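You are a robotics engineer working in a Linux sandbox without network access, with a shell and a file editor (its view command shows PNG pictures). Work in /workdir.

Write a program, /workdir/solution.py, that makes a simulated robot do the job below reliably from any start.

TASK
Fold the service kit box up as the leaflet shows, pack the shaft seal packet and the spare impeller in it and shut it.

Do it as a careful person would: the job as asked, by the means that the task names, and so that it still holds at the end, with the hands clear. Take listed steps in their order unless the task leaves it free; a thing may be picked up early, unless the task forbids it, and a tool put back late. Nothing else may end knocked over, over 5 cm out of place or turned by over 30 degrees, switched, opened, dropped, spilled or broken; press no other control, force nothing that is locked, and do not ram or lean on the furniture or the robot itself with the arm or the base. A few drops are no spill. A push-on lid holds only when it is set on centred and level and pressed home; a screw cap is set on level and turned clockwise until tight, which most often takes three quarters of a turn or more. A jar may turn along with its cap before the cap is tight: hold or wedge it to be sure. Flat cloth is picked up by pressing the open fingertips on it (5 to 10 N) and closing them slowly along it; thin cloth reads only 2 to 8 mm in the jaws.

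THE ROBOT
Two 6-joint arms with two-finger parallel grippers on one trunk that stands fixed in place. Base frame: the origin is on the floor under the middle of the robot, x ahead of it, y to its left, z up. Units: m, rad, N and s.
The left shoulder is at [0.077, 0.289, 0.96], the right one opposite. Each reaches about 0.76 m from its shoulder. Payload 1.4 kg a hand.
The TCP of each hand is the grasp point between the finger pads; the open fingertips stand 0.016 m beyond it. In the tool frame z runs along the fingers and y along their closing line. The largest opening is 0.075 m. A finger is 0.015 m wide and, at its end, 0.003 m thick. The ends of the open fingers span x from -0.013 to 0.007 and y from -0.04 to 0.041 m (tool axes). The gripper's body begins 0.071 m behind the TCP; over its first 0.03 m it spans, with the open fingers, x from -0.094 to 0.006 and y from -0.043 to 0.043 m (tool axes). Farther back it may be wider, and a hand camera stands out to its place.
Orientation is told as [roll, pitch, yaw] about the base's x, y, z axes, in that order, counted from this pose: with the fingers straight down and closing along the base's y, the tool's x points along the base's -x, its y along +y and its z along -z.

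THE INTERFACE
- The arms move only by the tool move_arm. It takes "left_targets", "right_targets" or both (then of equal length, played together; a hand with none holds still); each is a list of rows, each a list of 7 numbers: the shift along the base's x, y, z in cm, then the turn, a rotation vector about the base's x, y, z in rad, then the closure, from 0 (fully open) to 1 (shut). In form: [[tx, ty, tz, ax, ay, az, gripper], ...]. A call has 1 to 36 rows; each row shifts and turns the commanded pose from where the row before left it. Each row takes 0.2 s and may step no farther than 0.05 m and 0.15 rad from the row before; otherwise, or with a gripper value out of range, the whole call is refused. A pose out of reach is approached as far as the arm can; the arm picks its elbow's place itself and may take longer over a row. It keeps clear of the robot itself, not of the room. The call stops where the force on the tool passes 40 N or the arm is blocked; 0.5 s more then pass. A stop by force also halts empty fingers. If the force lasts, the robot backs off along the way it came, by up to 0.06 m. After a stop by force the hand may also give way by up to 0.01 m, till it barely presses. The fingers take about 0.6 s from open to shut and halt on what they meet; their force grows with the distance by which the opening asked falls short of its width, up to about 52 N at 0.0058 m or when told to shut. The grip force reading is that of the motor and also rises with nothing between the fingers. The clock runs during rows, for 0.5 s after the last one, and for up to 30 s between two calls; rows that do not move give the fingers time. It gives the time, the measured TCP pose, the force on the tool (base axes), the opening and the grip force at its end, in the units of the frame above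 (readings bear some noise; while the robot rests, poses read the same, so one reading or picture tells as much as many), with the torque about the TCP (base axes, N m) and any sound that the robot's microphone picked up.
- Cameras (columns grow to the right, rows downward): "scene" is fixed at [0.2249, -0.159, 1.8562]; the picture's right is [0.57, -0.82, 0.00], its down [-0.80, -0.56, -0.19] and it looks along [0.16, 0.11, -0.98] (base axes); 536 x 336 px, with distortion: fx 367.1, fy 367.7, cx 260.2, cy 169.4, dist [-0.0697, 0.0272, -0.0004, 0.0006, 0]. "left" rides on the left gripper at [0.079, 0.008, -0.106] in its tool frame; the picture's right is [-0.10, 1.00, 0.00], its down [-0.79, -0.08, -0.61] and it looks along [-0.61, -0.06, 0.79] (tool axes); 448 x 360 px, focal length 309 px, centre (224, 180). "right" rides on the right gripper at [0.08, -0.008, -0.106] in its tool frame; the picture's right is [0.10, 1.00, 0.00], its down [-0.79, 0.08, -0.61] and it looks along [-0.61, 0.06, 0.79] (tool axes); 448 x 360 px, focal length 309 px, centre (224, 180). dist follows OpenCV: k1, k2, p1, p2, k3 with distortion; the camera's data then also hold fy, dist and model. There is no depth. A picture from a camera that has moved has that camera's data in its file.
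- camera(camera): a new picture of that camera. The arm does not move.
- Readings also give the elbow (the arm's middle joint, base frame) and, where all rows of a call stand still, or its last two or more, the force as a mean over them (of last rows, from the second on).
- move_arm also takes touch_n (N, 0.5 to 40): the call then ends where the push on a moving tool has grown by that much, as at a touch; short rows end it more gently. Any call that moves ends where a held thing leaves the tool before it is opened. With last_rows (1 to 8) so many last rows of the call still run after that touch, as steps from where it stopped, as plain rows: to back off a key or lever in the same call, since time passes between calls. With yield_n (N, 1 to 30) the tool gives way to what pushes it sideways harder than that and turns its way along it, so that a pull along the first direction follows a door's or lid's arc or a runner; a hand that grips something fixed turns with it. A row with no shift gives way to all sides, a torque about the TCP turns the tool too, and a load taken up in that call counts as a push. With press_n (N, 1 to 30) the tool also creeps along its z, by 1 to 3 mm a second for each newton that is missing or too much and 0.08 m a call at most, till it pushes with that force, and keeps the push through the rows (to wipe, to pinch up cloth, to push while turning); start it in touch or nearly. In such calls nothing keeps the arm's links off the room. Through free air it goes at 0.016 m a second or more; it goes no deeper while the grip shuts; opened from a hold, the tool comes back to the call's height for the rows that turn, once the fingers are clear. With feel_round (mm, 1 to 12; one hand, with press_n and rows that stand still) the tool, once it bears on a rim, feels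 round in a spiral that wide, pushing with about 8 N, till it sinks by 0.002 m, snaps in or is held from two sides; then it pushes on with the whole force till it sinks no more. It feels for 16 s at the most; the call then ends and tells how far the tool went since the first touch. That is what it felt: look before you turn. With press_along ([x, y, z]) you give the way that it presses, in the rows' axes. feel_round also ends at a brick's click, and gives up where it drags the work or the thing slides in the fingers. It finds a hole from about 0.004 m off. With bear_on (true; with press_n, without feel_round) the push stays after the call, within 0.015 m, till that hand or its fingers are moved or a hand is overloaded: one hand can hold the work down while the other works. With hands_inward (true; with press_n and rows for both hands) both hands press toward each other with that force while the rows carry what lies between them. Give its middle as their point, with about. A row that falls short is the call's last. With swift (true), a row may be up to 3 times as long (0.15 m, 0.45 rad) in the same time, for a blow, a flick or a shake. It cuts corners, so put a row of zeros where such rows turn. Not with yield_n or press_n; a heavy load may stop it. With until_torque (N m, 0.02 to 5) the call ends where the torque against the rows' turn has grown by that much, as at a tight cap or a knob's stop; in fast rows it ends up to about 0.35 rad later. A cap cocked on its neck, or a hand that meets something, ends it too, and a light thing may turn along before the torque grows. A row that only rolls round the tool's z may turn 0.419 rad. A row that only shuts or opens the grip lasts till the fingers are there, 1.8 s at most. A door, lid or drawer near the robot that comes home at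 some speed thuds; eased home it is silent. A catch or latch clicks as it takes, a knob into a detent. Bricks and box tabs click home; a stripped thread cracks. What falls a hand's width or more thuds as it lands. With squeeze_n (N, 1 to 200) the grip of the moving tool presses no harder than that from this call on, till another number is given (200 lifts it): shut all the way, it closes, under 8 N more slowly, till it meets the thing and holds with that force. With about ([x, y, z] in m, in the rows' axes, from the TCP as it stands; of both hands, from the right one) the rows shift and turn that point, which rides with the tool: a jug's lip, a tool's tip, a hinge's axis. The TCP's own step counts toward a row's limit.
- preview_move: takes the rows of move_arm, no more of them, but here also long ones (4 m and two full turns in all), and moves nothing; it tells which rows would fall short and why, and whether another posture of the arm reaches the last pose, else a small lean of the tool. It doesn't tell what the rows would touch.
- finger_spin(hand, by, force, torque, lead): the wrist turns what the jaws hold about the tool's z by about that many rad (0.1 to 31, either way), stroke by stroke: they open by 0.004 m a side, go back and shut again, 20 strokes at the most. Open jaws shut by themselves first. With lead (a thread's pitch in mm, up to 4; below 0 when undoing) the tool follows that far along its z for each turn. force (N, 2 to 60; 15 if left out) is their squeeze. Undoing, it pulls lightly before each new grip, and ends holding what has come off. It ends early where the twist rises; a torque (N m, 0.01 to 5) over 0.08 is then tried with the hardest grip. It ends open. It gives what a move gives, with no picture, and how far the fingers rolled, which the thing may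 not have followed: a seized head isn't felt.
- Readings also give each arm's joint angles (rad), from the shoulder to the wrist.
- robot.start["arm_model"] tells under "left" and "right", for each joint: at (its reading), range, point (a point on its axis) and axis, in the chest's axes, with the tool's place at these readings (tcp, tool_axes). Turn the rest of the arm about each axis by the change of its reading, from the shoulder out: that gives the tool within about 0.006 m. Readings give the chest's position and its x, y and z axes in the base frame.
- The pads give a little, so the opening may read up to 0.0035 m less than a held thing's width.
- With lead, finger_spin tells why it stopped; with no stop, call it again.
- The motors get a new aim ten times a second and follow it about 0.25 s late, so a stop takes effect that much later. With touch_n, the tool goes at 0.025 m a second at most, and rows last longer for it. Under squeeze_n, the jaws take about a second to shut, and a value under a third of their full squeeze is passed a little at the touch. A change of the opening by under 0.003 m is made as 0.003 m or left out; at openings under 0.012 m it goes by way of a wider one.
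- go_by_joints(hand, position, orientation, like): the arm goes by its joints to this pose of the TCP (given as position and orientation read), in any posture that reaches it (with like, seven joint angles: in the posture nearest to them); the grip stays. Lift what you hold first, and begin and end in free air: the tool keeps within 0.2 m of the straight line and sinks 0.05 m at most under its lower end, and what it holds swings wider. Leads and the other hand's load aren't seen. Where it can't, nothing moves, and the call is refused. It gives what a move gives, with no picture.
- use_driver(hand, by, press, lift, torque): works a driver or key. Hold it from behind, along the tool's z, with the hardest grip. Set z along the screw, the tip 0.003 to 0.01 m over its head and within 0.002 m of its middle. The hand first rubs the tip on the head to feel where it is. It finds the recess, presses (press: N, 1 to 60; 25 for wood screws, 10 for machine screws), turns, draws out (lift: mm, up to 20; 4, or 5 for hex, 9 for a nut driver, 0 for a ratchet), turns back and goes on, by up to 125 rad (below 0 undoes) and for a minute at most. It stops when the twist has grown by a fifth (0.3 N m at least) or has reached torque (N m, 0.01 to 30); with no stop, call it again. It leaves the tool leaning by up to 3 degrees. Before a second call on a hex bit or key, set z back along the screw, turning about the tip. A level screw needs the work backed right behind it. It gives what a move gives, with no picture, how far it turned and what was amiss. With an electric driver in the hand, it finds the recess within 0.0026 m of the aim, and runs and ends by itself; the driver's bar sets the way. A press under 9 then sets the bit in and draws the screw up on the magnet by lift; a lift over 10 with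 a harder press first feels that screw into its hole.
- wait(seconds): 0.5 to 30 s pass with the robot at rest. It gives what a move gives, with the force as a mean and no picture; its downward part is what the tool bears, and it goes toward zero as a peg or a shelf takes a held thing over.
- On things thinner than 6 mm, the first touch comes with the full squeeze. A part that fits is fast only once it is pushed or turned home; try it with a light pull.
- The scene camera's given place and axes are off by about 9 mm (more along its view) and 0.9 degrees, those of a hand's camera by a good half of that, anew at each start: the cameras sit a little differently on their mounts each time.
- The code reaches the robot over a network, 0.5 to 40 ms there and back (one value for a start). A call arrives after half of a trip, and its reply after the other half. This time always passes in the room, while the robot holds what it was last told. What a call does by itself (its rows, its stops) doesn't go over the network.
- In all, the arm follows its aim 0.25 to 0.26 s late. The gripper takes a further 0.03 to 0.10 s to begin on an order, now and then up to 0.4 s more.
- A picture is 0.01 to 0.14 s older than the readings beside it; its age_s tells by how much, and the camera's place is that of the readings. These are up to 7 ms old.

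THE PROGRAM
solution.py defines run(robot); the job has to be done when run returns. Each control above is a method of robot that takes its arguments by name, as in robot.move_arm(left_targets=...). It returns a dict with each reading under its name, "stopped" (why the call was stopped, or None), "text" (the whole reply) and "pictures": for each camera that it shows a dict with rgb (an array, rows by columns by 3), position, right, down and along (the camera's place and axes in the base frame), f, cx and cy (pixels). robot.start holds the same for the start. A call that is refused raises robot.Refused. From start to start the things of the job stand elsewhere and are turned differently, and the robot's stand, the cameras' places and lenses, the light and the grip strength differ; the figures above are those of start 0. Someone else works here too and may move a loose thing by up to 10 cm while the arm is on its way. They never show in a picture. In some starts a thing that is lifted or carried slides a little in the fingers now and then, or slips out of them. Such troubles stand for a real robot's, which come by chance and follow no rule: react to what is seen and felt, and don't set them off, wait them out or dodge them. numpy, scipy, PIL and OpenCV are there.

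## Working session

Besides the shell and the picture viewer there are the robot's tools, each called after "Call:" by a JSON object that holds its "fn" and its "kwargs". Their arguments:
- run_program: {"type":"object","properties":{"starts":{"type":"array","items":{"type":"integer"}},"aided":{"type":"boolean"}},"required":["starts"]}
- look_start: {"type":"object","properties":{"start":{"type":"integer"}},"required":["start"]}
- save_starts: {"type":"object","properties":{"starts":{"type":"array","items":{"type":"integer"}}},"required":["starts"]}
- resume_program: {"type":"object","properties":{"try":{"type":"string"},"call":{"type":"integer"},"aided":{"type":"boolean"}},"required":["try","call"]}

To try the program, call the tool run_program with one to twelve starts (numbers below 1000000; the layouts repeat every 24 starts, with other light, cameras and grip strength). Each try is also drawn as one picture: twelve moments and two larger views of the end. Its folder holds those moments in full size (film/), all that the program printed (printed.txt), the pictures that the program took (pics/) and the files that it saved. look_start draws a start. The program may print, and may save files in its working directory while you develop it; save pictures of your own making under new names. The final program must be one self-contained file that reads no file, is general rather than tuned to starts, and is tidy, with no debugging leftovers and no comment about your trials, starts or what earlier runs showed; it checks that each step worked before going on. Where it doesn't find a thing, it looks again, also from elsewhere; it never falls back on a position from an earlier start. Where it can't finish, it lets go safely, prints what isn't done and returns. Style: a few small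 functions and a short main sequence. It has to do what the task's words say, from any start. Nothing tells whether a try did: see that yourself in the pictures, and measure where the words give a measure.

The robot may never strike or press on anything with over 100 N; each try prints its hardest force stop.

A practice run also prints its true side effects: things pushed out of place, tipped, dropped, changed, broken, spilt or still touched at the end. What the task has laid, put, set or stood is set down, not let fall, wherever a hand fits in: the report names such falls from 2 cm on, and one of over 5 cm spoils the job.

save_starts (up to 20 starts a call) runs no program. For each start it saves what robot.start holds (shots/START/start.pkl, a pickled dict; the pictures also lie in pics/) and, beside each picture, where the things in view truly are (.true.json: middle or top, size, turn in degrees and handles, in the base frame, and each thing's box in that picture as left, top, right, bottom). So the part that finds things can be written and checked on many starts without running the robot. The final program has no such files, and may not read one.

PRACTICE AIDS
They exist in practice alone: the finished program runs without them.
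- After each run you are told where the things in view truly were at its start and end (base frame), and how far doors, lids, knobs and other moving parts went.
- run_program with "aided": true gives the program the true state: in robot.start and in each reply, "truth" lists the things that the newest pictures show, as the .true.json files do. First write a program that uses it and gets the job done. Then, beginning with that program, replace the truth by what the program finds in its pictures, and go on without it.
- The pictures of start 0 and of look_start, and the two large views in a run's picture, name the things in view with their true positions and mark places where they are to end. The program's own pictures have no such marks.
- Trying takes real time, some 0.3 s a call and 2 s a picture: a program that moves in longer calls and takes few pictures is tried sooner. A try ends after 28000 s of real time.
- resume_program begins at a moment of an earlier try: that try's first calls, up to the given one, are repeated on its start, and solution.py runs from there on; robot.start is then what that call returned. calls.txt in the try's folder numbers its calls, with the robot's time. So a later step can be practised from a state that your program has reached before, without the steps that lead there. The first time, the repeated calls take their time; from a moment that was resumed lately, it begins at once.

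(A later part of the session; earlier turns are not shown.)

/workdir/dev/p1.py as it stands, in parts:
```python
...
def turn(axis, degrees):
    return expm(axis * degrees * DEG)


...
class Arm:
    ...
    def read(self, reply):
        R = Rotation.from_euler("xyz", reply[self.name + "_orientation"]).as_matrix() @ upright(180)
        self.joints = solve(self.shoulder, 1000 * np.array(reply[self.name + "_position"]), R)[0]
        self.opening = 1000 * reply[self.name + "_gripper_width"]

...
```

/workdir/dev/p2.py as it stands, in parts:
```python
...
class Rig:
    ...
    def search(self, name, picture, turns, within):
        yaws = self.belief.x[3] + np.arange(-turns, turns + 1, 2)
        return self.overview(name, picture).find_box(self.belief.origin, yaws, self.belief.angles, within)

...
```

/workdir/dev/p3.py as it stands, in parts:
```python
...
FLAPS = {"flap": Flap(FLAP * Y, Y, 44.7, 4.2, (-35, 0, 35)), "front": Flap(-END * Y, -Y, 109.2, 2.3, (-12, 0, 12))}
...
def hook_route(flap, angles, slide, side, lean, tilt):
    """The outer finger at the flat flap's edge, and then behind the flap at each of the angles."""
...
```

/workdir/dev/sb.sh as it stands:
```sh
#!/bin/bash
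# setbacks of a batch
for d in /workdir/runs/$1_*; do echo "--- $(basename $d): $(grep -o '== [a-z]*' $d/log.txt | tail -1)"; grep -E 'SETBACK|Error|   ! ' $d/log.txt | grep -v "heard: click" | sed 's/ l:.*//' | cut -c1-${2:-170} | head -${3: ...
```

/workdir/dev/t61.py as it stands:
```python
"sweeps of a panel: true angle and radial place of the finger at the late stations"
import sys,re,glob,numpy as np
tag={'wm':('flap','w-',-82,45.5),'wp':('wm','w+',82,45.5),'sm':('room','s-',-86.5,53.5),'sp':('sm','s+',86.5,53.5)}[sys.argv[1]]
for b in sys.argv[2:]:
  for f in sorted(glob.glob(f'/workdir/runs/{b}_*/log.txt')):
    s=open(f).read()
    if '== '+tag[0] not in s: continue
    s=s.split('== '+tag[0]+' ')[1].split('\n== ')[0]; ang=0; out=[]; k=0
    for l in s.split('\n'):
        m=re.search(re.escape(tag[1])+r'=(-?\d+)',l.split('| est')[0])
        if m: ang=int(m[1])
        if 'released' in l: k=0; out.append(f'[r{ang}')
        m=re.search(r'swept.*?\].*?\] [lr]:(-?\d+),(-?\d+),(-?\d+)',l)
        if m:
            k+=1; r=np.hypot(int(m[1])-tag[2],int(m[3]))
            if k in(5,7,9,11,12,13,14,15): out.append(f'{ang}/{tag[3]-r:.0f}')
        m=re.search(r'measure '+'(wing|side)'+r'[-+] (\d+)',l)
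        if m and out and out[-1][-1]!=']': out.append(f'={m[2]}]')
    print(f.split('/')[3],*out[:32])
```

```bash
cd /workdir/dev; cat > t64.py <<'E'
"moment needed in sweeps, by true angle"
import sys,re,glob,numpy as np
from p3 import *
P={'wm':('flap','w-','wing-'),'wp':('wm','w+','wing+'),'sm':('room','s-','side-'),'sp':('sm','s+','side+'),'fl':('bm','fl','flap')}
for key,tag in P.items():
  rows=[]
  fl=FLAPS[tag[2]]
  for b in sys.argv[1:]:
    for f in sorted(glob.glob(f'/workdir/runs/{b}_*/log.txt')):
      s=open(f).read()
      if '== '+tag[0] not in s: continue
      s=s.split('== '+tag[0]+' ')[1].split('\n== ')[0]; ang=0; k=0; n=0; prev=np.zeros(3)
      angles=np.linspace(15,138,13) if key!='fl' else np.arange(135,10,-11)[::-1]
      st=hook_route(fl,angles,0,0,0,-28)[1:]
      for l in s.split('\n'):
        m=re.search(re.escape(tag[1])+r'=(-?\d+)',l.split('| est')[0])
        if m: ang=int(m[1])
        if 'released' in l: k=0; n+=1; prev=np.zeros(3)
        m=re.search(r'swept \[(.*?)\] \[(.*?)\] [lr]:(-?\d+),(-?\d+),(-?\d+)',l)
        if m and n==1 and k<len(st):
            place,more=(np.array(m[i].split(),float) for i in (1,2)); at=np.array([m[3],m[4],m[5]],float)
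            F=st[k].force+prev+(place-at)/vec(6.7,6.7,4.5)
            r=at-fl.crease; ax=np.cross(fl.out,Z); r-=r@ax*ax
            M=np.cross(r,F)@ax
            T=turn(ax,ang)
            if k>0 and np.linalg.norm(r)>22 and np.linalg.norm(r)<fl.length+3: rows.append((k,angles[k],ang,fl.length-np.linalg.norm(r),M/fl.length,F@T@Z,F@T@fl.out))
            prev=more; k+=1
  rows=np.array(rows); print(key,fl.bend)
  for k in np.unique(rows[:,0]):
      r=rows[rows[:,0]==k]; print('  plan %3.0f true %3.0f±%2.0f depth %4.1f±%3.1f  M/L %.1f±%.1f  Fn %.1f±%.1f Ft %.1f±%.1f'%(r[0,1],r[:,2].mean(),r[:,2].std(),r[:,3].mean(),r[:,3].std(),r[:,4].mean(),r[:,4].std(),r[:,5].mean(),r[:,5].std(),r[:,6].mean(),r[:,6].std()),len(r))
E
python t64.py 123 124 125 127 130
```

```text
wm 4.2
  plan  25 true  20±10 depth  5.2±1.2  M/L 2.9±0.2  Fn 3.7±0.6 Ft -4.4±0.8 31
  plan  36 true  29± 9 depth  5.9±1.7  M/L 2.9±0.4  Fn 3.7±0.6 Ft -4.5±0.7 30
  plan  46 true  37±13 depth  6.4±3.4  M/L 3.2±1.1  Fn 3.7±1.4 Ft -3.2±1.0 31
  plan  56 true  50±14 depth  6.2±3.0  M/L 3.4±1.2  Fn 3.8±1.4 Ft -1.8±0.6 31
  plan  66 true  63±17 depth  6.3±2.8  M/L 3.1±0.9  Fn 3.5±1.0 Ft -0.7±0.5 31
  plan  76 true  76±21 depth  6.9±3.3  M/L 2.5±0.5  Fn 2.9±0.8 Ft -0.6±0.6 31
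  plan  87 true  83±22 depth  8.7±2.2  M/L 2.4±0.6  Fn 2.9±0.9 Ft -1.1±0.6 31
  plan  97 true  84±22 depth 12.1±2.2  M/L 2.5±0.6  Fn 3.3±1.0 Ft -1.3±0.5 31
  plan 107 true  88±24 depth 14.6±3.5  M/L 2.7±0.6  Fn 3.9±1.2 Ft -1.2±0.5 31
  plan 118 true  99±29 depth 14.5±3.2  M/L 2.9±0.7  Fn 4.3±1.4 Ft -0.6±0.8 26
  plan 128 true 111±33 depth 14.1±3.0  M/L 3.0±0.7  Fn 4.3±1.6 Ft 0.3±1.1 24
  plan 138 true 125±37 depth 14.7±2.6  M/L 2.8±0.8  Fn 4.0±1.3 Ft 1.3±1.6 24
wp 4.2
  plan  25 true  26± 5 depth  6.8±1.2  M/L 2.5±0.2  Fn 3.7±0.2 Ft -3.9±0.4 30
  plan  36 true  32± 5 depth  7.5±1.3  M/L 2.6±0.3  Fn 3.8±0.3 Ft -4.1±0.4 30
  plan  46 true  41± 4 depth  8.0±1.5  M/L 3.1±0.5  Fn 4.1±0.5 Ft -2.8±0.4 30
  plan  56 true  55± 2 depth  8.4±1.6  M/L 3.3±0.6  Fn 4.2±0.6 Ft -1.3±0.3 30
  plan  66 true  64± 2 depth  8.6±1.6  M/L 3.2±0.7  Fn 3.9±0.8 Ft -0.1±0.5 31
  plan  76 true  78± 3 depth  8.9±1.1  M/L 2.7±0.6  Fn 3.4±0.6 Ft 0.2±0.4 31
  plan  87 true  84± 3 depth  8.9±1.0  M/L 2.8±0.4  Fn 3.5±0.5 Ft -0.5±0.4 31
  plan  97 true  91± 4 depth  9.1±0.8  M/L 3.0±0.3  Fn 3.7±0.4 Ft -1.0±0.4 31
  plan 107 true  98± 5 depth  9.2±0.8  M/L 3.3±0.3  Fn 4.2±0.4 Ft -1.4±0.5 31
  plan 118 true 112± 5 depth  9.1±1.0  M/L 3.5±0.3  Fn 4.4±0.4 Ft -1.1±0.5 31
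  plan 128 true 126± 3 depth  9.2±1.0  M/L 3.5±0.4  Fn 4.3±0.4 Ft -0.6±0.6 31
  plan 138 true 141± 3 depth  9.1±1.0  M/L 3.1±0.4  Fn 3.9±0.5 Ft 0.0±0.5 31
sm 3.7
  plan  25 true  22± 7 depth  6.1±2.9  M/L 2.5±0.4  Fn 3.4±0.6 Ft -3.6±0.6 32
  plan  36 true  31± 8 depth  7.1±3.5  M/L 2.6±0.7  Fn 3.3±1.0 Ft -3.6±0.9 32
  plan  46 true  42± 9 depth  7.4±2.3  M/L 2.9±0.9  Fn 3.5±1.3 Ft -2.4±0.7 32
  plan  56 true  56±11 depth  7.9±1.6  M/L 2.7±0.8  Fn 3.2±1.1 Ft -1.1±0.4 32
  plan  66 true  64±12 depth  8.2±1.3  M/L 2.6±0.6  Fn 3.1±0.8 Ft -0.3±0.3 32
  plan  76 true  73±14 depth  9.1±1.2  M/L 2.4±0.6  Fn 2.9±0.7 Ft -0.2±0.3 32
  plan  87 true  81±16 depth  9.7±1.1  M/L 2.4±0.6  Fn 2.9±0.9 Ft -0.7±0.4 32
  plan  97 true  90±18 depth 10.8±1.1  M/L 2.4±0.6  Fn 3.0±0.9 Ft -0.8±0.4 32
  plan 107 true 101±21 depth 11.1±1.2  M/L 2.4±0.5  Fn 3.0±0.9 Ft -0.7±0.3 32
  plan 118 true 111±23 depth 11.4±1.5  M/L 2.5±0.6  Fn 3.1±0.9 Ft -0.5±0.4 32
  plan 128 true 119±25 depth 12.0±1.2  M/L 2.6±0.6  Fn 3.3±1.0 Ft -0.2±0.5 32
  plan 138 true 128±27 depth 12.1±1.2  M/L 2.7±0.7  Fn 3.4±1.0 Ft 0.0±0.6 32
sp 3.7
  plan  25 true  23± 3 depth  6.9±1.2  M/L 2.5±0.2  Fn 3.4±0.2 Ft -3.5±0.3 32
  plan  36 true  30± 3 depth  7.8±1.3  M/L 2.7±0.3  Fn 3.6±0.2 Ft -3.6±0.4 32
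  plan  46 true  40± 3 depth  8.2±1.4  M/L 3.3±0.4  Fn 4.1±0.3 Ft -2.4±0.4 32
  plan  56 true  53± 2 depth  8.4±1.7  M/L 3.4±0.4  Fn 4.1±0.3 Ft -1.1±0.4 32
  plan  66 true  63± 2 depth  8.3±1.6  M/L 3.4±0.4  Fn 4.0±0.4 Ft -0.1±0.5 32
  plan  76 true  77± 2 depth  9.5±1.4  M/L 2.8±0.3  Fn 3.4±0.3 Ft 0.4±0.5 32
  plan  87 true  85± 2 depth  9.3±1.4  M/L 2.7±0.3  Fn 3.3±0.3 Ft -0.1±0.6 32
  plan  97 true  94± 3 depth  8.8±1.3  M/L 2.8±0.2  Fn 3.3±0.2 Ft -0.6±0.6 32
  plan 107 true 104± 3 depth  8.6±0.9  M/L 2.9±0.1  Fn 3.5±0.2 Ft -0.9±0.6 32
  plan 118 true 115± 2 depth  9.2±1.3  M/L 3.0±0.2  Fn 3.6±0.2 Ft -0.8±0.5 32
  plan 128 true 126± 2 depth  9.3±1.1  M/L 3.0±0.2  Fn 3.7±0.3 Ft -0.6±0.5 32
  plan 138 true 135± 1 depth  9.5±1.3  M/L 3.1±0.2  Fn 3.7±0.3 Ft -0.4±0.5 32
fl 4.2
  plan  25 true  31± 7 depth  9.6±3.3  M/L 2.3±0.3  Fn 3.5±0.5 Ft -3.2±0.7 31
  plan  36 true  39± 8 depth 10.7±3.0  M/L 2.0±0.4  Fn 3.1±0.5 Ft -3.4±0.6 31
  plan  47 true  48± 9 depth 10.9±2.4  M/L 2.0±0.5  Fn 2.7±0.7 Ft -2.2±0.5 31
  plan  58 true  58±11 depth 10.1±1.6  M/L 1.8±0.6  Fn 2.3±0.7 Ft -1.2±0.3 31
  plan  69 true  66±13 depth  8.9±1.0  M/L 1.6±0.5  Fn 2.0±0.6 Ft -0.4±0.4 31
  plan  80 true  73±14 depth  9.6±0.8  M/L 1.7±0.3  Fn 2.1±0.5 Ft -1.0±0.5 31
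  plan  91 true  77±15 depth 10.6±0.9  M/L 2.0±0.3  Fn 2.4±0.7 Ft -1.6±0.5 31
  plan 102 true  83±16 depth 12.0±1.2  M/L 2.4±0.3  Fn 3.0±0.7 Ft -1.9±0.6 31
  plan 113 true  91±18 depth 13.4±1.8  M/L 2.7±0.4  Fn 3.6±0.9 Ft -1.8±0.8 31
  plan 124 true 105±22 depth 13.8±2.0  M/L 2.8±0.5  Fn 3.9±1.0 Ft -1.3±1.1 31
  plan 135 true 121±25 depth 13.6±2.7  M/L 2.9±0.6  Fn 4.1±1.2 Ft -0.4±1.0 27
```

```bash
cd /workdir/dev; cat > t65.py <<'E'
"lid flap: finger angle at the end of the sweep, true held angle, true rest, measured"
import sys,re,glob,numpy as np
for b in sys.argv[1:]:
  for f in sorted(glob.glob(f'/workdir/runs/{b}_*/log.txt')):
    s=open(f).read()
    if '== bm' not in s: continue
    s0=s.split('== bm ')[1]; s=s0.split('\n== ')[0]; ang=0; out=[]; k=0
    for l in s.split('\n'):
        m=re.search(r'fl=(-?\d+)',l.split('| est')[0])
        if m: ang=int(m[1])
        if 'released' in l: out.append(f'[r{ang}'); k=0
        m=re.search(r'swept.*?\].*?\] [lr]:(-?\d+),(-?\d+),(-?\d+)',l)
        if m:
            k+=1
            if k in (4,6,8,10): out.append('%d/%.0f'%(ang,44.7-np.hypot(int(m[2])-272,int(m[3]))))
        m=re.search(r'held [lr]:(-?\d+),(-?\d+),(-?\d+)',l)
        if m: y,z=int(m[2])-272,int(m[3]); out.append('finger %.0f/%.0f true %d'%(np.degrees(np.arctan2(z,y)),44.7-np.hypot(y,z),ang))
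        m=re.search(r'coarse ([\d.]+).*',l)
        if m: out.append('c%.0f'%float(m[1]))
        m=re.search(r'measure flap (\d+)',l)
        if m: out.append(f'm{m[1]}]')
    rest=re.search(r'fl=(-?\d+)',s0.split('\n== ',1)[-1])
    print(f.split('/')[3],*out,'rest',rest and rest[1])
E
python t65.py 123 124 125 127 130; for b in 123 124 125 127 130; do sh sb.sh $b 110 20; done | grep -i 'setback' | sed 's/^[0-9]* //' | sort | uniq -c | sort -rn | head -30
```

```text
124_start51 [r21 52/13 63/9 73/10 85/16 finger 131/13 true 127 c85 m88] c50 [r74 74/-25 74/-30 74/-30 74/-28 finger 160/-26 true 74 finger 167/-23 true 74 c100 [r74 74/-21 74/-26 74/-29 74/-29 finger 158/-25 true 74 finger 168/-22 true 74 c90 finger 119/-160 true 62 finger 139/-230 true 70 c40 finger 173/-308 true 70 finger 163/-312 true 74 finger 171/-296 true 105 c90 rest 5
124_start54 [r20 48/12 65/9 78/11 88/17 finger 130/13 true 127 c80 m74] [r73 73/-37 73/-38 73/-41 73/-39 finger 162/-37 true 73 finger 171/-35 true 73 c90 [r73 73/-24 73/-29 73/-30 73/-29 finger 160/-26 true 73 finger 171/-22 true 73 c90 finger 118/-162 true 60 finger 139/-229 true 69 c45 finger 173/-308 true 69 finger 163/-313 true 69 finger 171/-294 true 109 c90 rest 4
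124_start55 c55 m45] [r38 43/6 70/7 90/9 102/10 finger 134/10 true 132 c80 m79] c0 [r76 76/-25 76/-30 76/-30 76/-30 finger 159/-25 true 76 finger 170/-24 true 76 c90 [r76 76/-33 76/-36 76/-38 76/-39 finger 162/-36 true 76 finger 169/-34 true 76 c90 finger 119/-162 true 64 finger 139/-230 true 72 c45 finger 173/-307 true 72 finger 163/-312 true 77 finger 170/-294 true 109 c90 rest 7
124_start56 [r19 51/12 70/10 80/11 94/14 finger 133/12 true 131 c80 m77] [r76 76/-38 76/-40 76/-39 76/-40 finger 163/-37 true 76 finger 172/-36 true 76 c100 [r76 76/-32 76/-37 76/-38 76/-39 finger 161/-37 true 76 finger 169/-33 true 76 c90 finger 119/-162 true 64 finger 139/-230 true 72 c45 rest 40
124_start57 [r17 51/11 70/10 79/12 100/14 finger 131/13 true 133 c80 m78] [r77 77/-38 77/-42 77/-41 77/-40 finger 160/-35 true 77 finger 179/-46 true 77 c25 c5 [r77 77/-26 77/-29 77/-32 77/-30 finger 159/-26 true 77 finger 166/-25 true 77 c95 [r77 77/-34 77/-39 77/-40 77/-40 finger 163/-37 true 77 finger 172/-33 true 77 c90 finger 119/-164 true 63 finger 139/-230 true 72 c40 finger 173/-307 true 72 finger 163/-313 true 74 finger 170/-295 true 107 c90 rest 38
124_start59 [r16 50/9 70/9 77/11 98/13 finger 134/6 true 140 c85 m83] [r81 81/-33 81/-35 81/-36 81/-38 finger 165/-34 true 81 finger 179/-38 true 81 c30 c5 [r81 81/-24 81/-23 81/-26 81/-26 finger 159/-24 true 81 finger 179/-26 true 81 c25 c0 [r81 81/-11 81/-14 81/-16 81/-15 finger 157/-13 true 81 finger 179/-16 true 81 c30 c0 c20 c0 [r81 81/-37 81/-40 81/-41 81/-40 finger 163/-36 true 81 finger 169/-36 true 81 c90 [r80 80/-35 80/-39 80/-41 80/-40 finger 163/-36 true 80 finger 170/-33 true 80 c90 finger 119/-163 true 67 finger 139/-230 true 77 c45 finger 173/-308 true 76 finger 164/-308 true 86 finger 171/-295 true 102 c90 rest 36
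124_start62 [r21 55/12 70/9 78/10 103/14 finger 133/12 true 134 c80 m79] [r78 78/-35 78/-40 78/-40 78/-39 finger 161/-37 true 78 finger 169/-36 true 78 c90 [r78 78/-33 78/-37 78/-38 78/-39 finger 161/-37 true 78 finger 170/-33 true 78 c90 finger 119/-162 true 66 finger 140/-230 true 74 c45 finger 173/-308 true 74 finger 163/-312 true 74 finger 170/-295 true 108 c90 rest 44
124_start63 [r19 51/11 70/11 81/11 101/12 finger 133/11 true 132 c80 m78] [r77 77/-24 77/-30 77/-31 77/-28 finger 161/-25 true 77 finger 170/-21 true 77 c90 [r77 77/-36 77/-40 77/-41 77/-41 finger 162/-37 true 77 finger 168/-35 true 77 c90 finger 119/-163 true 64 finger 139/-230 true 74 c40 finger 173/-308 true 74 finger 163/-312 true 75 finger 170/-294 true 110 c90 rest 40
124_start68 [r16 47/10 68/10 81/11 100/12 finger 135/9 true 132 c80 m78] c0 [r77 77/-25 77/-27 77/-31 77/-30 finger 158/-25 true 77 finger 168/-25 true 77 c90 [r77 77/-22 77/-27 77/-29 77/-30 finger 158/-25 true 77 finger 167/-20 true 77 c90 finger 119/-162 true 64 finger 139/-228 true 72 c45 finger 173/-308 true 72 finger 163/-313 true 75 finger 171/-295 true 110 c90 rest 36
124_start69 c0 m3] c45 m33] [r0 0/11 0/9 0/10 0/13 finger 134/11 true 0 c25 m21] c5 m5] [r19 48/12 62/9 75/11 88/15 finger 131/13 true 126 c85 m85] [r73 73/-36 73/-43 73/-42 73/-39 finger 157/-37 true 73 finger 180/-50 true 73 c60 c55 [r73 73/-25 73/-29 73/-28 73/-29 finger 154/-24 true 73 finger 170/-22 true 73 c90 [r72 72/-32 72/-37 72/-40 72/-40 finger 162/-36 true 72 finger 170/-34 true 72 c90 finger 118/-162 true 61 finger 139/-229 true 69 c40 finger 173/-308 true 69 finger 163/-313 true 74 finger 171/-294 true 106 c90 rest 3
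124_start70 [r19 51/11 71/10 81/10 99/14 finger 134/10 true 136 c80 m79] [r78 78/-36 78/-42 78/-42 78/-39 finger 161/-37 true 78 finger 171/-35 true 78 c85 c105 [r78 78/-22 78/-26 78/-29 78/-30 finger 159/-25 true 78 finger 166/-23 true 78 c90 finger 119/-161 true 65 finger 139/-230 true 74 c45 finger 173/-307 true 74 finger 163/-311 true 78 finger 171/-295 true 109 c90 rest 40
127_start1201 [r23 52/12 62/8 76/10 86/13 finger 130/11 true 123 c80 m72] [r71 71/-35 71/-42 71/-42 71/-39 finger 151/-39 true 71 finger 179/-47 true 71 c60 c60 [r71 71/-23 71/-28 71/-29 71/-30 finger 160/-26 true 71 finger 169/-26 true 71 c90 [r71 71/-21 71/-26 71/-29 71/-30 finger 159/-26 true 71 finger 170/-21 true 71 c90 finger 118/-162 true 60 finger 139/-230 true 68 c45 finger 173/-308 true 67 finger 163/-313 true 72 finger 171/-295 true 108 c90 rest 46
127_start1211 [r18 50/10 71/9 80/11 95/12 finger 131/10 true 134 c80 m77] c0 [r77 77/-26 77/-32 77/-31 77/-28 finger 155/-25 true 77 finger 179/-33 true 77 c60 c55 [r77 77/-35 77/-39 77/-40 77/-41 finger 163/-36 true 77 finger 171/-36 true 77 c90 [r77 77/-35 77/-39 77/-39 77/-40 finger 161/-37 true 77 finger 170/-33 true 77 c90 finger 119/-160 true 65 finger 139/-230 true 74 c45 finger 173/-308 true 74 finger 163/-311 true 81 finger 170/-295 true 104 c90 rest 40
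127_start1212 [r18 51/10 67/10 82/11 102/13 finger 133/11 true 132 c80 m78] [r77 77/-38 77/-43 77/-42 77/-39 finger 160/-36 true 77 finger 171/-36 true 77 c90 [r76 76/-34 76/-39 76/-39 76/-39 finger 162/-36 true 76 finger 173/-33 true 76 c90 finger 119/-162 true 64 finger 139/-229 true 72 c45 finger 173/-308 true 72 finger 163/-313 true 72 finger 170/-293 true 113 c90 rest 38
127_start1213 [r19 53/11 72/9 81/11 108/11 finger 133/11 true 135 c85 m84] [r79 79/-36 79/-41 79/-41 79/-40 finger 164/-37 true 79 finger 169/-35 true 79 c90 [r79 79/-35 79/-39 79/-41 79/-40 finger 162/-37 true 79 finger 173/-34 true 79 c90 finger 119/-162 true 67 finger 139/-229 true 75 c45 finger 173/-308 true 75 finger 163/-310 true 76 finger 170/-295 true 107 c90 rest 40
127_start1214 [r20 53/13 70/10 78/11 99/15 finger 133/12 true 132 c80 m76] [r76 76/-37 76/-41 76/-41 76/-38 finger 163/-36 true 76 finger 170/-34 true 76 c90 [r76 76/-35 76/-37 76/-39 76/-40 finger 161/-37 true 76 finger 169/-34 true 76 c90 finger 119/-162 true 63 finger 139/-228 true 71 c40 finger 173/-308 true 71 finger 163/-312 true 75 finger 171/-296 true 106 c90 rest 42
127_start1215 [r20 48/10 68/10 80/11 97/12 finger 133/11 true 130 c80 m77] [r76 76/-36 76/-41 76/-41 76/-39 finger 160/-37 true 76 finger 171/-35 true 76 c90 [r76 76/-35 76/-39 76/-40 76/-40 finger 163/-36 true 76 finger 170/-33 true 76 c90 finger 119/-163 true 63 finger 139/-229 true 72 c45 finger 173/-307 true 72 finger 163/-313 true 73 finger 171/-295 true 106 c90 rest 42
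127_start1216 c55 m39] [r31 43/5 68/6 89/10 105/12 finger 135/12 true 134 c80 m80] [r78 78/-40 78/-40 78/-40 78/-40 finger 157/-37 true 78 finger -179/-47 true 78 c60 c60 [r78 78/-25 78/-29 78/-30 78/-31 finger 161/-25 true 78 finger 173/-29 true 78 c90 [r78 78/-34 78/-38 78/-41 78/-41 finger 163/-37 true 78 finger 173/-34 true 78 c90 finger 119/-163 true 65 finger 139/-230 true 74 c45 finger 173/-308 true 74 finger 163/-310 true 74 finger 170/-294 true 110 c80 finger 173/-308 true 78 finger 164/-305 true 78 finger 170/-295 true 105 c90 rest 11
127_start1217 [r19 51/10 70/8 79/11 93/14 finger 131/11 true 131 c80 m77] [r76 76/-37 76/-40 76/-40 76/-38 finger 152/-40 true 76 finger 179/-46 true 76 c60 c55 [r76 76/-25 76/-28 76/-29 76/-29 finger 160/-26 true 76 finger 170/-25 true 76 c90 [r76 76/-34 76/-37 76/-39 76/-39 finger 162/-36 true 76 finger 169/-34 true 76 c90 finger 119/-163 true 63 finger 139/-228 true 72 c45 finger 173/-308 true 72 finger 163/-312 true 78 finger 171/-295 true 109 c90 rest 41
130_start1218 [r20 53/11 72/10 79/11 100/13 finger 128/14 true 132 c80 m78] c0 [r77 77/-25 77/-31 77/-30 77/-28 finger 178/-25 true 77 finger 180/-27 true 77 c55 c45 [r77 77/-14 77/-20 77/-21 77/-20 finger 156/-14 true 77 finger 166/-12 true 77 c90 [r77 77/-33 77/-37 77/-38 77/-39 finger 162/-35 true 77 finger 169/-33 true 77 c90 finger 118/-161 true 62 finger 140/-230 true 72 c45 finger 173/-308 true 72 finger 163/-310 true 77 finger 171/-296 true 103 finger 173/-308 true 78 finger 164/-311 true 78 finger 170/-296 true 104 c85 c90 rest 42
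130_start1219 [r19 47/9 69/7 79/10 93/10 finger 128/15 true 126 c75 m72] [r73 73/-36 73/-42 73/-40 73/-38 finger 179/-35 true 73 finger -178/-37 true 73 c50 c40 [r73 73/-25 73/-29 73/-30 73/-29 finger 162/-25 true 73 finger 171/-22 true 73 c90 [r73 73/-23 73/-26 73/-27 73/-29 finger 158/-25 true 73 finger 166/-21 true 73 c90 finger 118/-162 true 59 finger 139/-230 true 67 c45 finger 173/-308 true 67 finger 163/-313 true 71 finger 171/-295 true 107 c90 rest 40
130_start1220 [r20 54/11 72/10 80/12 86/14 finger 92/14 true 88 c55 m51] c5 [r50 50/-25 50/-31 50/-29 50/-26 finger 179/-24 true 50 finger -179/-26 true 50 c50 c45 [r50 50/-35 50/-40 50/-42 50/-41 finger 162/-37 true 50 finger 170/-37 true 50 c95 [r49 49/-24 49/-28 49/-29 49/-30 finger 160/-25 true 49 finger 172/-19 true 49 c90 finger 117/-164 true 52 finger 139/-230 true 49 c45 finger 173/-308 true 49 finger 162/-315 true 49 finger 171/-292 true 106 c90 rest 42
130_start1221 [r20 51/13 66/9 76/10 89/17 finger 127/18 true 120 c75 m69] [r70 70/-36 70/-41 70/-41 70/-39 finger 179/-36 true 70 finger -179/-37 true 70 c50 c50 [r70 70/-24 70/-29 70/-31 70/-29 finger 163/-24 true 70 finger 168/-23 true 70 c90 [r70 70/-24 70/-28 70/-30 70/-29 finger 161/-24 true 70 finger 172/-22 true 70 c90 finger 118/-160 true 58 finger 139/-228 true 66 c40 finger 173/-308 true 66 finger 163/-317 true 68 finger 171/-294 true 108 c90 c90 rest 4
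130_start1222 [r37 58/18 67/9 77/12 83/17 finger 117/22 true 101 c65 m65] [r58 58/-26 58/-33 58/-31 58/-26 finger 178/-25 true 58 finger -179/-26 true 58 c50 c40 [r58 58/-24 58/-29 58/-30 58/-28 finger 178/-26 true 58 finger -179/-28 true 58 c50 c50 [r58 58/-13 58/-20 58/-21 58/-18 finger 177/-15 true 58 finger 180/-16 true 58 c55 c55 [r58 58/-12 58/-18 58/-19 58/-19 finger 158/-14 true 58 finger 169/-11 true 58 c85 [r57 57/-20 57/-25 57/-28 57/-29 finger 161/-25 true 57 finger 174/-22 true 57 c90 finger 118/-162 true 52 finger 139/-230 true 58 c40 finger 173/-308 true 57 finger 162/-318 true 60 finger 170/-288 true 121 c90 rest 1
130_start1223 [r14 48/9 72/8 78/13 87/14 finger 92/14 true 87 c55 m50] [r49 49/-26 49/-29 49/-30 49/-29 finger 161/-24 true 49 finger 168/-23 true 49 c90 [r49 49/-23 49/-26 49/-28 49/-29 finger 161/-24 true 49 finger 172/-21 true 49 c90 finger 118/-161 true 52 finger 139/-229 true 49 c40 finger 173/-308 true 49 finger 162/-315 true 50 finger 167/-299 true 81 finger 173/-309 true 25 finger 163/-310 true 25 finger 170/-292 true 21 finger 173/-310 true 25 finger 163/-310 true 25 finger 170/-292 true 22 finger 173/-310 true 25 finger 163/-309 true 25 finger 170/-292 true 20 finger 174/-310 true 25 finger 163/-310 true 25 finger 170/-292 true 17 finger 173/-310 true 24 finger 163/-309 true 24 finger 170/-292 true 17 finger 174/-310 true 24 finger 163/-309 true 24 finger 170/-293 true 22 finger 174/-308 true 19 finger 163/-309 true 19 finger 170/-291 true 15 finger 173/-309 true 19 finger 164/-308 true 19 finger 170/-294 true 14 rest 33
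130_start1224 [r18 52/10 71/9 78/10 100/13 finger 130/13 true 132 c80 m78] [r77 77/-24 77/-32 77/-30 77/-27 finger 178/-25 true 77 finger 179/-26 true 77 c55 c50 [r77 77/-12 77/-18 77/-19 77/-19 finger 156/-13 true 77 finger 165/-10 true 77 c90 [r77 77/-34 77/-38 77/-40 77/-39 finger 163/-36 true 77 finger 168/-34 true 77 c90 finger 119/-163 true 63 finger 139/-229 true 71 c40 finger 173/-308 true 71 finger 163/-309 true 75 finger 171/-295 true 102 c90 rest 39
130_start1226 [r14 44/9 68/9 81/10 88/12 finger 95/13 true 88 c55 m50] c0 c55 [r50 50/-35 50/-39 50/-40 50/-39 finger 162/-37 true 50 finger 172/-35 true 50 c90 [r50 50/-24 50/-28 50/-29 50/-30 finger 161/-24 true 50 finger 173/-21 true 50 c90 finger 118/-162 true 51 finger 139/-230 true 50 c40 finger 173/-308 true 49 finger 162/-315 true 51 finger 171/-294 true 98 c90 rest 33
130_start1228 [r18 50/10 70/9 80/10 99/13 finger 131/13 true 132 c80 m78] [r76 76/-36 76/-40 76/-40 76/-40 finger 164/-36 true 76 finger 170/-35 true 76 c90 [r76 76/-35 76/-38 76/-40 76/-41 finger 163/-36 true 76 finger 169/-34 true 76 c90 finger 118/-161 true 63 finger 139/-230 true 72 c45 finger 173/-308 true 72 finger 163/-311 true 72 finger 171/-295 true 105 c90 rest 39
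130_start1231 [r19 46/14 60/10 73/12 85/11 finger 130/15 true 116 c80 m80] [r67 67/-36 67/-41 67/-41 67/-38 finger 179/-36 true 67 finger -178/-38 true 67 c55 c55 [r67 67/-12 67/-18 67/-20 67/-19 finger 156/-13 true 67 finger 172/-10 true 67 c90 [r66 66/-24 66/-27 66/-30 66/-30 finger 160/-26 true 66 finger 170/-22 true 66 c90 finger 118/-162 true 56 finger 139/-228 true 64 c40 finger 173/-308 true 64 finger 163/-314 true 65 finger 171/-295 true 104 c90 rest 40
130_start1235 [r15 50/9 72/8 84/13 91/14 finger 94/14 true 91 c55 m52] c0 c0 c5 [r52 52/-25 52/-28 52/-30 52/-27 finger 162/-25 true 52 finger 170/-21 true 52 c90 [r52 52/-17 52/-27 52/-31 52/-32 finger 163/-26 true 52 finger 174/-23 true 52 c90 finger 118/-163 true 51 finger 139/-230 true 52 c40 finger 173/-307 true 51 finger 162/-320 true 61 finger 171/-314 true 33 finger 173/-308 true 19 finger 163/-309 true 19 finger 170/-293 true 15 finger 173/-309 true 17 finger 163/-307 true 17 finger 170/-294 true 11 finger 173/-308 true 16 finger 164/-311 true 16 finger 170/-293 true 6 finger 173/-308 true 16 finger 163/-311 true 16 finger 170/-293 true 9 finger 173/-308 true 15 finger 163/-311 true 15 finger 170/-293 true 7 finger 173/-308 true 15 finger 163/-310 true 15 finger 170/-294 true 11 finger 173/-308 true 15 finger 164/-308 true 15 finger 170/-294 true 10 finger 173/-308 true 15 finger 163/-310 true 15 finger 170/-294 true 12 finger 173/-309 true 15 finger 163/-307 true 15 finger 170/-294 true 10 rest 35
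130_start1240 [r20 46/14 58/8 72/11 79/18 finger 126/19 true 108 c70 m66] [r62 62/-39 62/-38 62/-41 62/-40 finger 166/-36 true 62 finger 170/-36 true 62 c90 [r62 62/-21 62/-27 62/-29 62/-30 finger 159/-26 true 62 finger 171/-22 true 62 c90 finger 118/-161 true 52 finger 140/-230 true 60 c40 finger 173/-308 true 60 finger 163/-318 true 61 finger 170/-291 true 118 c85 c90 rest 2
     20 SETBACK the lid has sprung open
     18 SETBACK the wing- does not stay folded
      9 SETBACK the side- does not stay folded
      9 SETBACK a move fell short
      6 SETBACK the tabs did not click
      6 SETBACK the impeller is not to be seen
      6 SETBACK a flap could not be lifted
      4 SETBACK a move was cut short: stopped in row 21 (right hand): the arm was blocked (hand on something outsi
      3 SETBACK the packet is not in the jaws
      3 SETBACK a move was cut short: stopped in row 21 (left hand): the arm was blocked (hand on something outsid
      2 SETBACK the impeller could not be closed in on
      2 SETBACK a move was cut short: stopped in row 1 (right hand): the arm was blocked (hand on something outsid
      1 SETBACK the packet is not in the box
      1 SETBACK the inner wall does not go down
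      1 SETBACK the impeller is not in the jaws
      1 SETBACK the flap does not stay folded
      1 SETBACK the box is not where it was
      1 SETBACK a wall was missed
      1 SETBACK a move was cut short: stopped in row 5 (right hand): the held thing left the tool; the commanded p
      1 SETBACK a move was cut short: stopped in row 15 (right hand): the held thing left the tool; the commanded 
      1 SETBACK a move was cut short: stopped in row 11 (right hand): the force on the tool passed its limit at 40 
      1 SETBACK a move was cut short: stopped in row 11 (right hand): the arm was blocked (hand on something outsi
      1 SETBACK a finger came down on the packet
```

```bash
cd /workdir/dev; python t61.py sm 124 127 130 | cut -c1-150 | grep -v '^[^[]*\[[^[]*=\(8[3-9]\|9[0-9]\)\]$' | head -14
```

```text
124_start51 [r12 61/7 76/8 93/11 120/12 128/13 135/13 135/13 135/12 =87] [r89 89/-151 89/-133 89/-122 89/-108 89/-99 89/-92 89/-92 89/-92 =89] [r89 89
124_start54 [r15 56/9 76/10 93/11 118/11 125/11 135/12 135/11 135/11 =89] [r89 89/-152 89/-132 89/-123 89/-105 89/-100 89/-93 89/-93 89/-92 =86] [r88 
124_start55 [r13 60/8 71/10 98/9 116/10 124/12 135/11 135/11 135/11 =90] [r90 90/-153 90/-132 90/-122 90/-106 90/-99 90/-93 90/-93 90/-93 =87] [r88 88
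124_start56 [r17 59/10 75/11 97/10 116/9 122/11 134/11 134/11 134/11 =90] [r87 87/-153 87/-133 87/-119 87/-108 87/-101 87/-94 87/-93 87/-93 =86] [r88 
124_start57 [r10 52/8 79/8 94/9 115/12 126/12 136/11 136/11 136/11 =89] [r93 93/-153 93/-132 93/-122 93/-107 93/-97 93/-93 93/-92 93/-92 =86] [r89 89/
124_start59 [r11 56/8 78/9 90/12 114/11 124/11 135/11 135/11 135/11 =88] [r91 91/-151 91/-132 91/-122 91/-108 91/-99 91/-93 91/-93 91/-92 =86] [r89 89
124_start62 [r11 59/6 79/9 91/11 114/12 123/12 135/12 135/11 135/11 =89] [r89 89/-151 89/-133 89/-122 89/-105 89/-98 89/-93 89/-93 89/-93 =87] [r88 88
124_start63 [r12 58/7 76/7 94/9 117/11 124/12 136/12 136/11 136/11 =89] [r90 90/-152 90/-137 90/-116 90/-107 90/-99 90/-92 90/-92 90/-92 =89] [r89 89/
124_start68 [r15 56/8 74/10 94/9 118/9 127/9 134/10 134/10 136/10 =89] [r91 91/-150 91/-134 91/-123 91/-106 91/-101 91/-92 91/-91 91/-91 =89] [r89 89/
124_start69 [r22 54/11 72/11 92/11 116/11 124/12 134/11 134/12 134/11 =89] [r91 91/-149 91/-136 91/-124 91/-107 91/-97 91/-91 91/-90 91/-90 =87] [r89 
124_start70 [r13 58/7 76/8 96/10 119/11 128/11 136/11 136/11 136/11 =88] [r91 91/-151 91/-135 91/-121 91/-104 91/-98 91/-93 91/-92 91/-92 =87] [r88 88
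124_start71 [r11 47/6 86/7 100/9 113/15 124/16 135/16 135/15 135/15 =89] [r91 91/-150 91/-133 91/-122 91/-106 91/-99 91/-92 91/-91 91/-91 =88] [r89 89
127_start1201 [r13 62/9 74/10 93/11 115/12 124/12 135/12 135/12 135/12 =90] [r88 88/-151 88/-133 88/-122 88/-109 88/-98 88/-92 88/-92 88/-92 =90] [r88
127_start1211 [r50 52/8 50/10 50/12 50/14 50/12 50/12 50/11 50/9 =57] [r50 52/6 50/12 50/13 50/14 50/11 50/16 50/9 50/8 =55] [r50 57/6 50/10 50/14 50/
```

```bash
cd /workdir/dev; grep -c 'side- does not' ../runs/12[34578]_*/log.txt ../runs/130_*/log.txt | grep -v ':0'; grep -E '==|SETBACK|measure side|share' ../runs/127_start1211/log.txt | cut -c1-150 | head -30
```

```text
../runs/127_start1211/log.txt:4
../runs/127_start1216/log.txt:5
31 == surv box[321  95 741] 35 t0 | est[301.8  97.6 743.1  36.3] 
54 == room box[321  95 741] 35 t0 | est[301.8  97.6 743.1  36.3] 
share 1.87 right (0, 0, 0, -28) hold [40.  20.   4.2] [-1.8  1.  -9.8] [-8.5  4.9  2.1]
95 SETBACK a move fell short l:31,24,-1 P-4,-1,-18 w74.8 g0
measure side- 0
share 2.04 right (0, 0, 0, -28) hold [40.  20.   4.2] [-1.8  1.  -9.8] [-8.5  4.9  2.1]
114 SETBACK a move fell short l:35,25,-1 P-4,-1,-18 w74.9 g0
measure side- 0
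share 2.03 right (20, 0, 0, -28) hold [40.  40.   4.2] [-1.8  1.  -9.8] [-8.5  4.9  2.1]
134 SETBACK a move fell short l:27,26,0 P-4,-1,-17 w74.8 g0 s-=82
measure side- 50
share 2.32 right (0, 0, -12, -28) hold [40.  40.   5.4] [-4.1  0.  -9.1] [-9.1  0.   4.1]
measure side- 57
169 SETBACK the side- does not stay folded l:269,321,192 P1,-0,-4 w75.0 g0
measure side- 51
share 2.2 right (20, 0, -12, -28) hold [40.  60.   4.2] [-2.   0.5 -9.8] [-9.4  2.5  2.1]
measure side- 55
202 SETBACK the side- does not stay folded l:272,320,190 P1,-0,-5 w75.0 g0
measure side- 50
share 2.2 right (-40, 0, -6, -28) hold [40.   0.   4.2] [-1.8  1.  -9.8] [-8.5  4.9  2.1]
measure side- 52
234 SETBACK the side- does not stay folded l:271,319,189 P0,-0,-2 w75.0 g0
measure side- 52
share 2.44 right (-40, 0, -24, -28) hold [ 40.  -20.    4.2] [-1.8  1.  -9.8] [-8.5  4.9  2.1]
measure side- 51
266 SETBACK the side- does not stay folded l:268,321,190 P1,-0,-4 w75.0 g0
measure side- 50
share 2.39 right (-20, 0, 6, -28) hold [40.  20.   5.4] [-3.5  2.  -9.1] [-7.9  4.6  4.1]
measure side- 91
304 == sm box[421  26 742] 61 t0 s-=87 be-=-15 fe-=-15 | est[407.8  32.8 744.   62.8] s-=91 fe-=-25 be-=-28
```

```bash
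cd /workdir/dev; awk '/== room/{f=1} /== sm/{f=0} f' ../runs/127_start1211/log.txt | cut -c1-175 | sed -n 1,75p | grep -v '^look'
```

```text
54 == room box[321  95 741] 35 t0 | est[301.8  97.6 743.1  36.3] 
bring sides [301.8  97.6  36.3] [409.4  22.   64.7]
see packet scene [ 544.3 -306.8] 8 0.87
see impeller scene [ 570.7 -188.8] 0 0.87
drag 2.829654690857343 [  60.  105.    3.  -60. -160.    3.] 96.26367799862004
62 dragged [ 5.2 -4.4  0.1  0.6  2.6 -6.3] box[395  41 741] 53 t0
bring sides [374.   44.1  53.3] [409.4  22.   64.7]
see packet scene [ 544.3 -306.8] 8 0.88
see impeller scene [ 570.2 -188.6] 0 0.87
drag 2.8237786402471614 [  60.  160.    3.  -60. -105.    3.] 104.14313083132683
search 0.0 0.7 0.6
78 dragged [ 2.9  1.9  0.3 -8.4 -8.5 -3.5] box[422  25 741] 62 t0
share 1.87 right (0, 0, 0, -28) hold [40.  20.   4.2] [-1.8  1.  -9.8] [-8.5  4.9  2.1]
86 hold l:41,21,-1 P-0,-1,-18 w74.8 g0
peer right 0.73 [180  24]
search 0.54 0.8 0.8
94 at edge r:-98,-12,3 P1,0,-3 w74.5 g0
   ! 95 ['right hand out of reach, approached as far as the arm can: row 8 (row 8: the arm would meet the other arm; short by 0.004 m and 0.0 rad)']
95 SETBACK a move fell short l:31,24,-1 P-4,-1,-18 w74.8 g0
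again [404.4  29.1 740. ] 63.54177483999047 0.93
peer left 0.98 [75.  0.]
coarse 10.0 look left 0.96 [-4.2 -4.7 -0.8]
measure side- 0
share 2.04 right (0, 0, 0, -28) hold [40.  20.   4.2] [-1.8  1.  -9.8] [-8.5  4.9  2.1]
105 hold l:42,20,-1 P-0,-1,-19 w74.9 g0
peer right 0.67 [210  24]
search 0.55 0.66 0.3
113 at edge r:-98,-13,2 P1,0,-1 w74.5 g0
   ! 114 ['right hand out of reach, approached as far as the arm can: row 9 (row 9: the arm would meet the other arm; short by 0.006 m and 0.0 rad)']
114 SETBACK a move fell short l:35,25,-1 P-4,-1,-18 w74.9 g0
again [403.9  27.5 740. ] 62.383352912052494 0.93
peer left 0.83 [90. 12.]
coarse 0.0 look left 0.9 [-5.5 -3.1  0.2]
measure side- 0
share 2.03 right (20, 0, 0, -28) hold [40.  40.   4.2] [-1.8  1.  -9.8] [-8.5  4.9  2.1]
124 hold l:41,40,-0 P0,-1,-18 w74.9 g0
search 0.0 0.78 1.2
127 at edge r:-140,18,-6 P6,0,-2 w75.0 g2
128 lifted 9 -60 r:-55,5,52 P-0,0,-1 w74.5 g0
129 at edge r:-140,16,-6 P5,0,-0 w75.0 g3 s-=1
130 lifted 3 -51 r:-57,3,41 P1,-0,1 w74.5 g0 s-=12
131 at edge r:-138,18,-4 P5,0,-3 w75.0 g2
132 lifted 24 -35 r:-81,13,43 P3,-1,0 w74.8 g1 s-=100
133 at edge r:-107,11,-0 P2,0,-1 w74.6 g1 s-=61
   ! 134 ['right hand out of reach, approached as far as the arm can: row 5 (row 5: the arm would meet the other arm; short by 0.006 m and 0.0 rad)']
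134 SETBACK a move fell short l:27,26,0 P-4,-1,-17 w74.8 g0 s-=82
again [401.8  28.2 740. ] 61.51722899026487 0.89
peer left 0.98 [75.  0.]
coarse 35.0 look left 0.96 [  6.9 -12.2  -1.2]
measure side- 50
share 2.32 right (0, 0, -12, -28) hold [40.  40.   5.4] [-4.1  0.  -9.1] [-9.1  0.   4.1]
144 hold l:40,42,0 P1,-1,-17 w74.8 g0 s-=50
147 released r:-151,-0,3 P-0,0,-1 w74.5 g0
148 swept [-137.2    0.     4.2] [0. 0. 0.] r:-135,-1,5 P0,0,-1 w74.5 g0
```

```bash
cd /workdir/dev; sed -n '1,/== room/p' ../runs/127_start1211/log.txt | cut -c1-200 | head -40; echo; sed -n '1,/== room/p' ../runs/127_start1216/log.txt | cut -c1-200 | head -30;  awk '/== room/{f=1} /== sm/{f=0} f' ../runs/127_start1216/log.txt | grep -v -E '^look|swept|^see|bear' | cut -c1-175 | head -40
```

```text
look left 0.94 [ 5.9 -8.9 -0.6]
look left 0.97 [-14.3   7.3   0.4]
look left 0.89 [ 0.3 -1.2 -0.7]
look left 0.85 [4.3 1.7 0.2]
look left 0.93 [-0.1 -1.8  0.8]
look right 0.79 [1.7 1.7 0.4]
look right 0.47 [0.3 0.8 0.1]
look right 0.75 [-0.9  0.2 -0.3]
look right 0.59 [-0.3  0.  -0.1]
look right 0.67 [0.6 0.6 0.1]
see packet scene [596.1 -83.8] 136 0.9
see impeller scene [ 570.4 -188.5] 0 0.89
31 == surv box[321  95 741] 35 t0 | est[301.8  97.6 743.1  36.3] 
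see packet scene [596.1 -83.7] 136 0.91
see impeller scene [ 570.4 -188.6] 0 0.88
draw packet right 0.38 [-87.2  22.3   0. ] 38
see packet right [596.6 -70.4] 144 0.77
36 drawn r:40,-284,6 P0,-0,-3 w74.8 g0
see packet scene [ 511.4 -111.9] 136 0.87
again [303.7  97.9 740. ] 36.31374409544344 0.94
see packet scene [ 511.2 -112.1] 136 0.87
see impeller scene [ 570.  -188.7] 0 0.89
carry packet right 1.07 [  45.  -294.2    1. ] [ 0.3 -1.7 -9.8] [ -24.  -470.7    1. ] [-8.5  4.9 -1.7]
see packet right [516.6 -99.4] 136 0.79
carry packet right 1.07 [  56.6 -287.2    1. ] [ 0.3 -1.7 -9.8] [ -24.  -470.7    1. ] [-8.5  4.9 -1.7]
44 down r:55,-288,-3 P1,-0,-3 w75.0 g0
45 gripped r:55,-287,-5 P0,0,-1 w49.4 g16
46 carried r:-24,-470,43 P-0,-0,0 w49.4 g16
48 set r:-30,-467,-7 P0,-0,-2 w49.4 g16
again [303.5  98.  740. ] 36.31374409544344 0.94
see packet scene [ 544.4 -306.9] 8 0.88
see impeller scene [ 570.  -188.6] 0 0.88
54 == room box[321  95 741] 35 t0 | est[301.8  97.6 743.1  36.3] 

look left 0.85 [ 23.7 -11.5   0.3]
look left 0.95 [ 1.  -1.6  0.9]
look left 0.95 [-1.3  1.  -0.1]
look left 0.94 [ 3.9  1.1 -0.3]
look left 0.95 [-0.1  0.9 -0.2]
search 0.57 0.72 2.7
look right 0.72 [-24.5  28.5  -0. ]
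look right 0.7 [ -6.9 -10.4  -1.5]
look right 0.54 [ 1.3 -5.2 -0.8]
look right 0.61 [-0.2 -1.   0.1]
look right 0.8 [ 0.9 -3.8 -0.2]
see packet scene [560.5  56.5] 48 0.96
see impeller scene [ 607.4 -154.9] 0 0.96
31 == surv box[329 127 741] 33 t0 | est[316.  132.6 741.4  31.7] 
see packet scene [560.5  56.3] 48 0.96
see impeller scene [ 607.4 -154.9] 0 0.96
carry packet right 0.98 [ 172.8 -191.8    3.4] [ 5.5  1.6 -8.2] [ -15.3 -437.6    3.4] [-7.1  4.1 -5.7]
see packet right [558.9  52.1] 44 0.89
carry packet right 0.98 [ 169.2 -195.     3.4] [ 5.6  1.2 -8.2] [ -15.3 -437.6    3.4] [-7.1  4.1 -5.7]
36 down r:164,-196,2 P3,0,-4 w75.0 g0
37 gripped r:168,-196,3 P1,0,-1 w49.5 g16
38 carried r:-16,-438,40 P0,-0,1 w49.5 g16
40 set r:-23,-435,-1 P3,-1,-5 w49.3 g17
again [317.4 130.9 740. ] 33.696015708417846 0.95
see packet scene [ 531.9 -242.3] 0 0.92
see impeller scene [ 607.5 -155. ] 0 0.96
46 == room box[329 127 741] 33 t0 | est[316.  132.6 741.4  31.7] 
46 == room box[329 127 741] 33 t0 | est[316.  132.6 741.4  31.7] 
bring sides [316.  132.6  31.7] [405.2  69.6  62.1]
drag 2.870421264037055 [  60.  160.    3.  -60. -160.    3.] 160.99432320532645
search 0.0 0.87 1.9
search 0.0 0.95 1.6
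57 dragged [ 0.3  7.6 -0.2 -6.1  5.9  2.6] box[365  93 742] 44 t0
   ! 58 ['stopped in row 11 (right hand): the force on the tool passed its limit at 40 N (the readings are from after the stop); the commanded pose is now the measured one']
58 SETBACK a move was cut short: stopped in row 11 (right hand): the force on the tool passed its limit at 40 N (the readings are from after the stop); the commanded pose is n
   ! 61 ['stopped in row 4 (right hand): the force on the tool passed its limit at 40 N (the readings are from after the stop); the commanded pose is now the measured one']
again [354.1  95.5 740. ] 44.73393236632289 0.95
bring sides [354.1  95.5  44.7] [405.2  69.6  62.1]
drag 2.9685082352155763 [  60.  160.    3.  -60. -105.    3.] 121.77364405226055
search 0.0 0.8 1.9
search 0.0 0.94 1.7
73 dragged [  3.9   4.5  -0.2 -12.3   3.4  -1. ] box[400  73 742] 54 t0
search 0.0 0.87 2.0
search 0.0 0.85 1.6
bring sides [395.5  74.1  52.9] [405.2  69.6  62.1]
drag 2.962514608195118 [  60.  160.    3.  -60. -105.    3.] 81.29061436746474
search 0.0 0.94 1.6
search 0.0 0.87 1.8
86 dragged [ 6.4  1.3  0.2 -9.  -2.4  0.2] box[404  70 742] 57 t0
search 0.0 0.93 1.8
search 0.0 0.95 1.7
peer left 1.0 [75.  0.]
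coarse 20.0 search 0.61 0.64 0.2
measure side- 16
share 1.97 right (0, 0, 0, -28) hold [40.  20.   4.2] [-1.8  1.  -9.8] [-8.5  4.9  2.1]
search 0.41 0.8 0.9
97 hold l:42,17,3 P-1,1,-16 w74.5 g0
peer right 0.69 [210  24]
search 0.55 0.57 0.3
105 released r:-151,0,1 P-0,-0,1 w75.0 g0
120 held r:-52,-1,30 P0,0,1 w26.2 g0
147 held r:-68,0,-3 P7,-0,-12 w26.2 g0
coarse 30.0 look right 0.84 [-3.8  2.7  0.3]
measure side- 23
151 SETBACK the side- does not stay folded l:216,322,189 P0,-0,-3 w74.7 g0
again [390.1  67.1 740. ] 56.814499605415655 0.96
peer left 0.84 [90. 12.]
```

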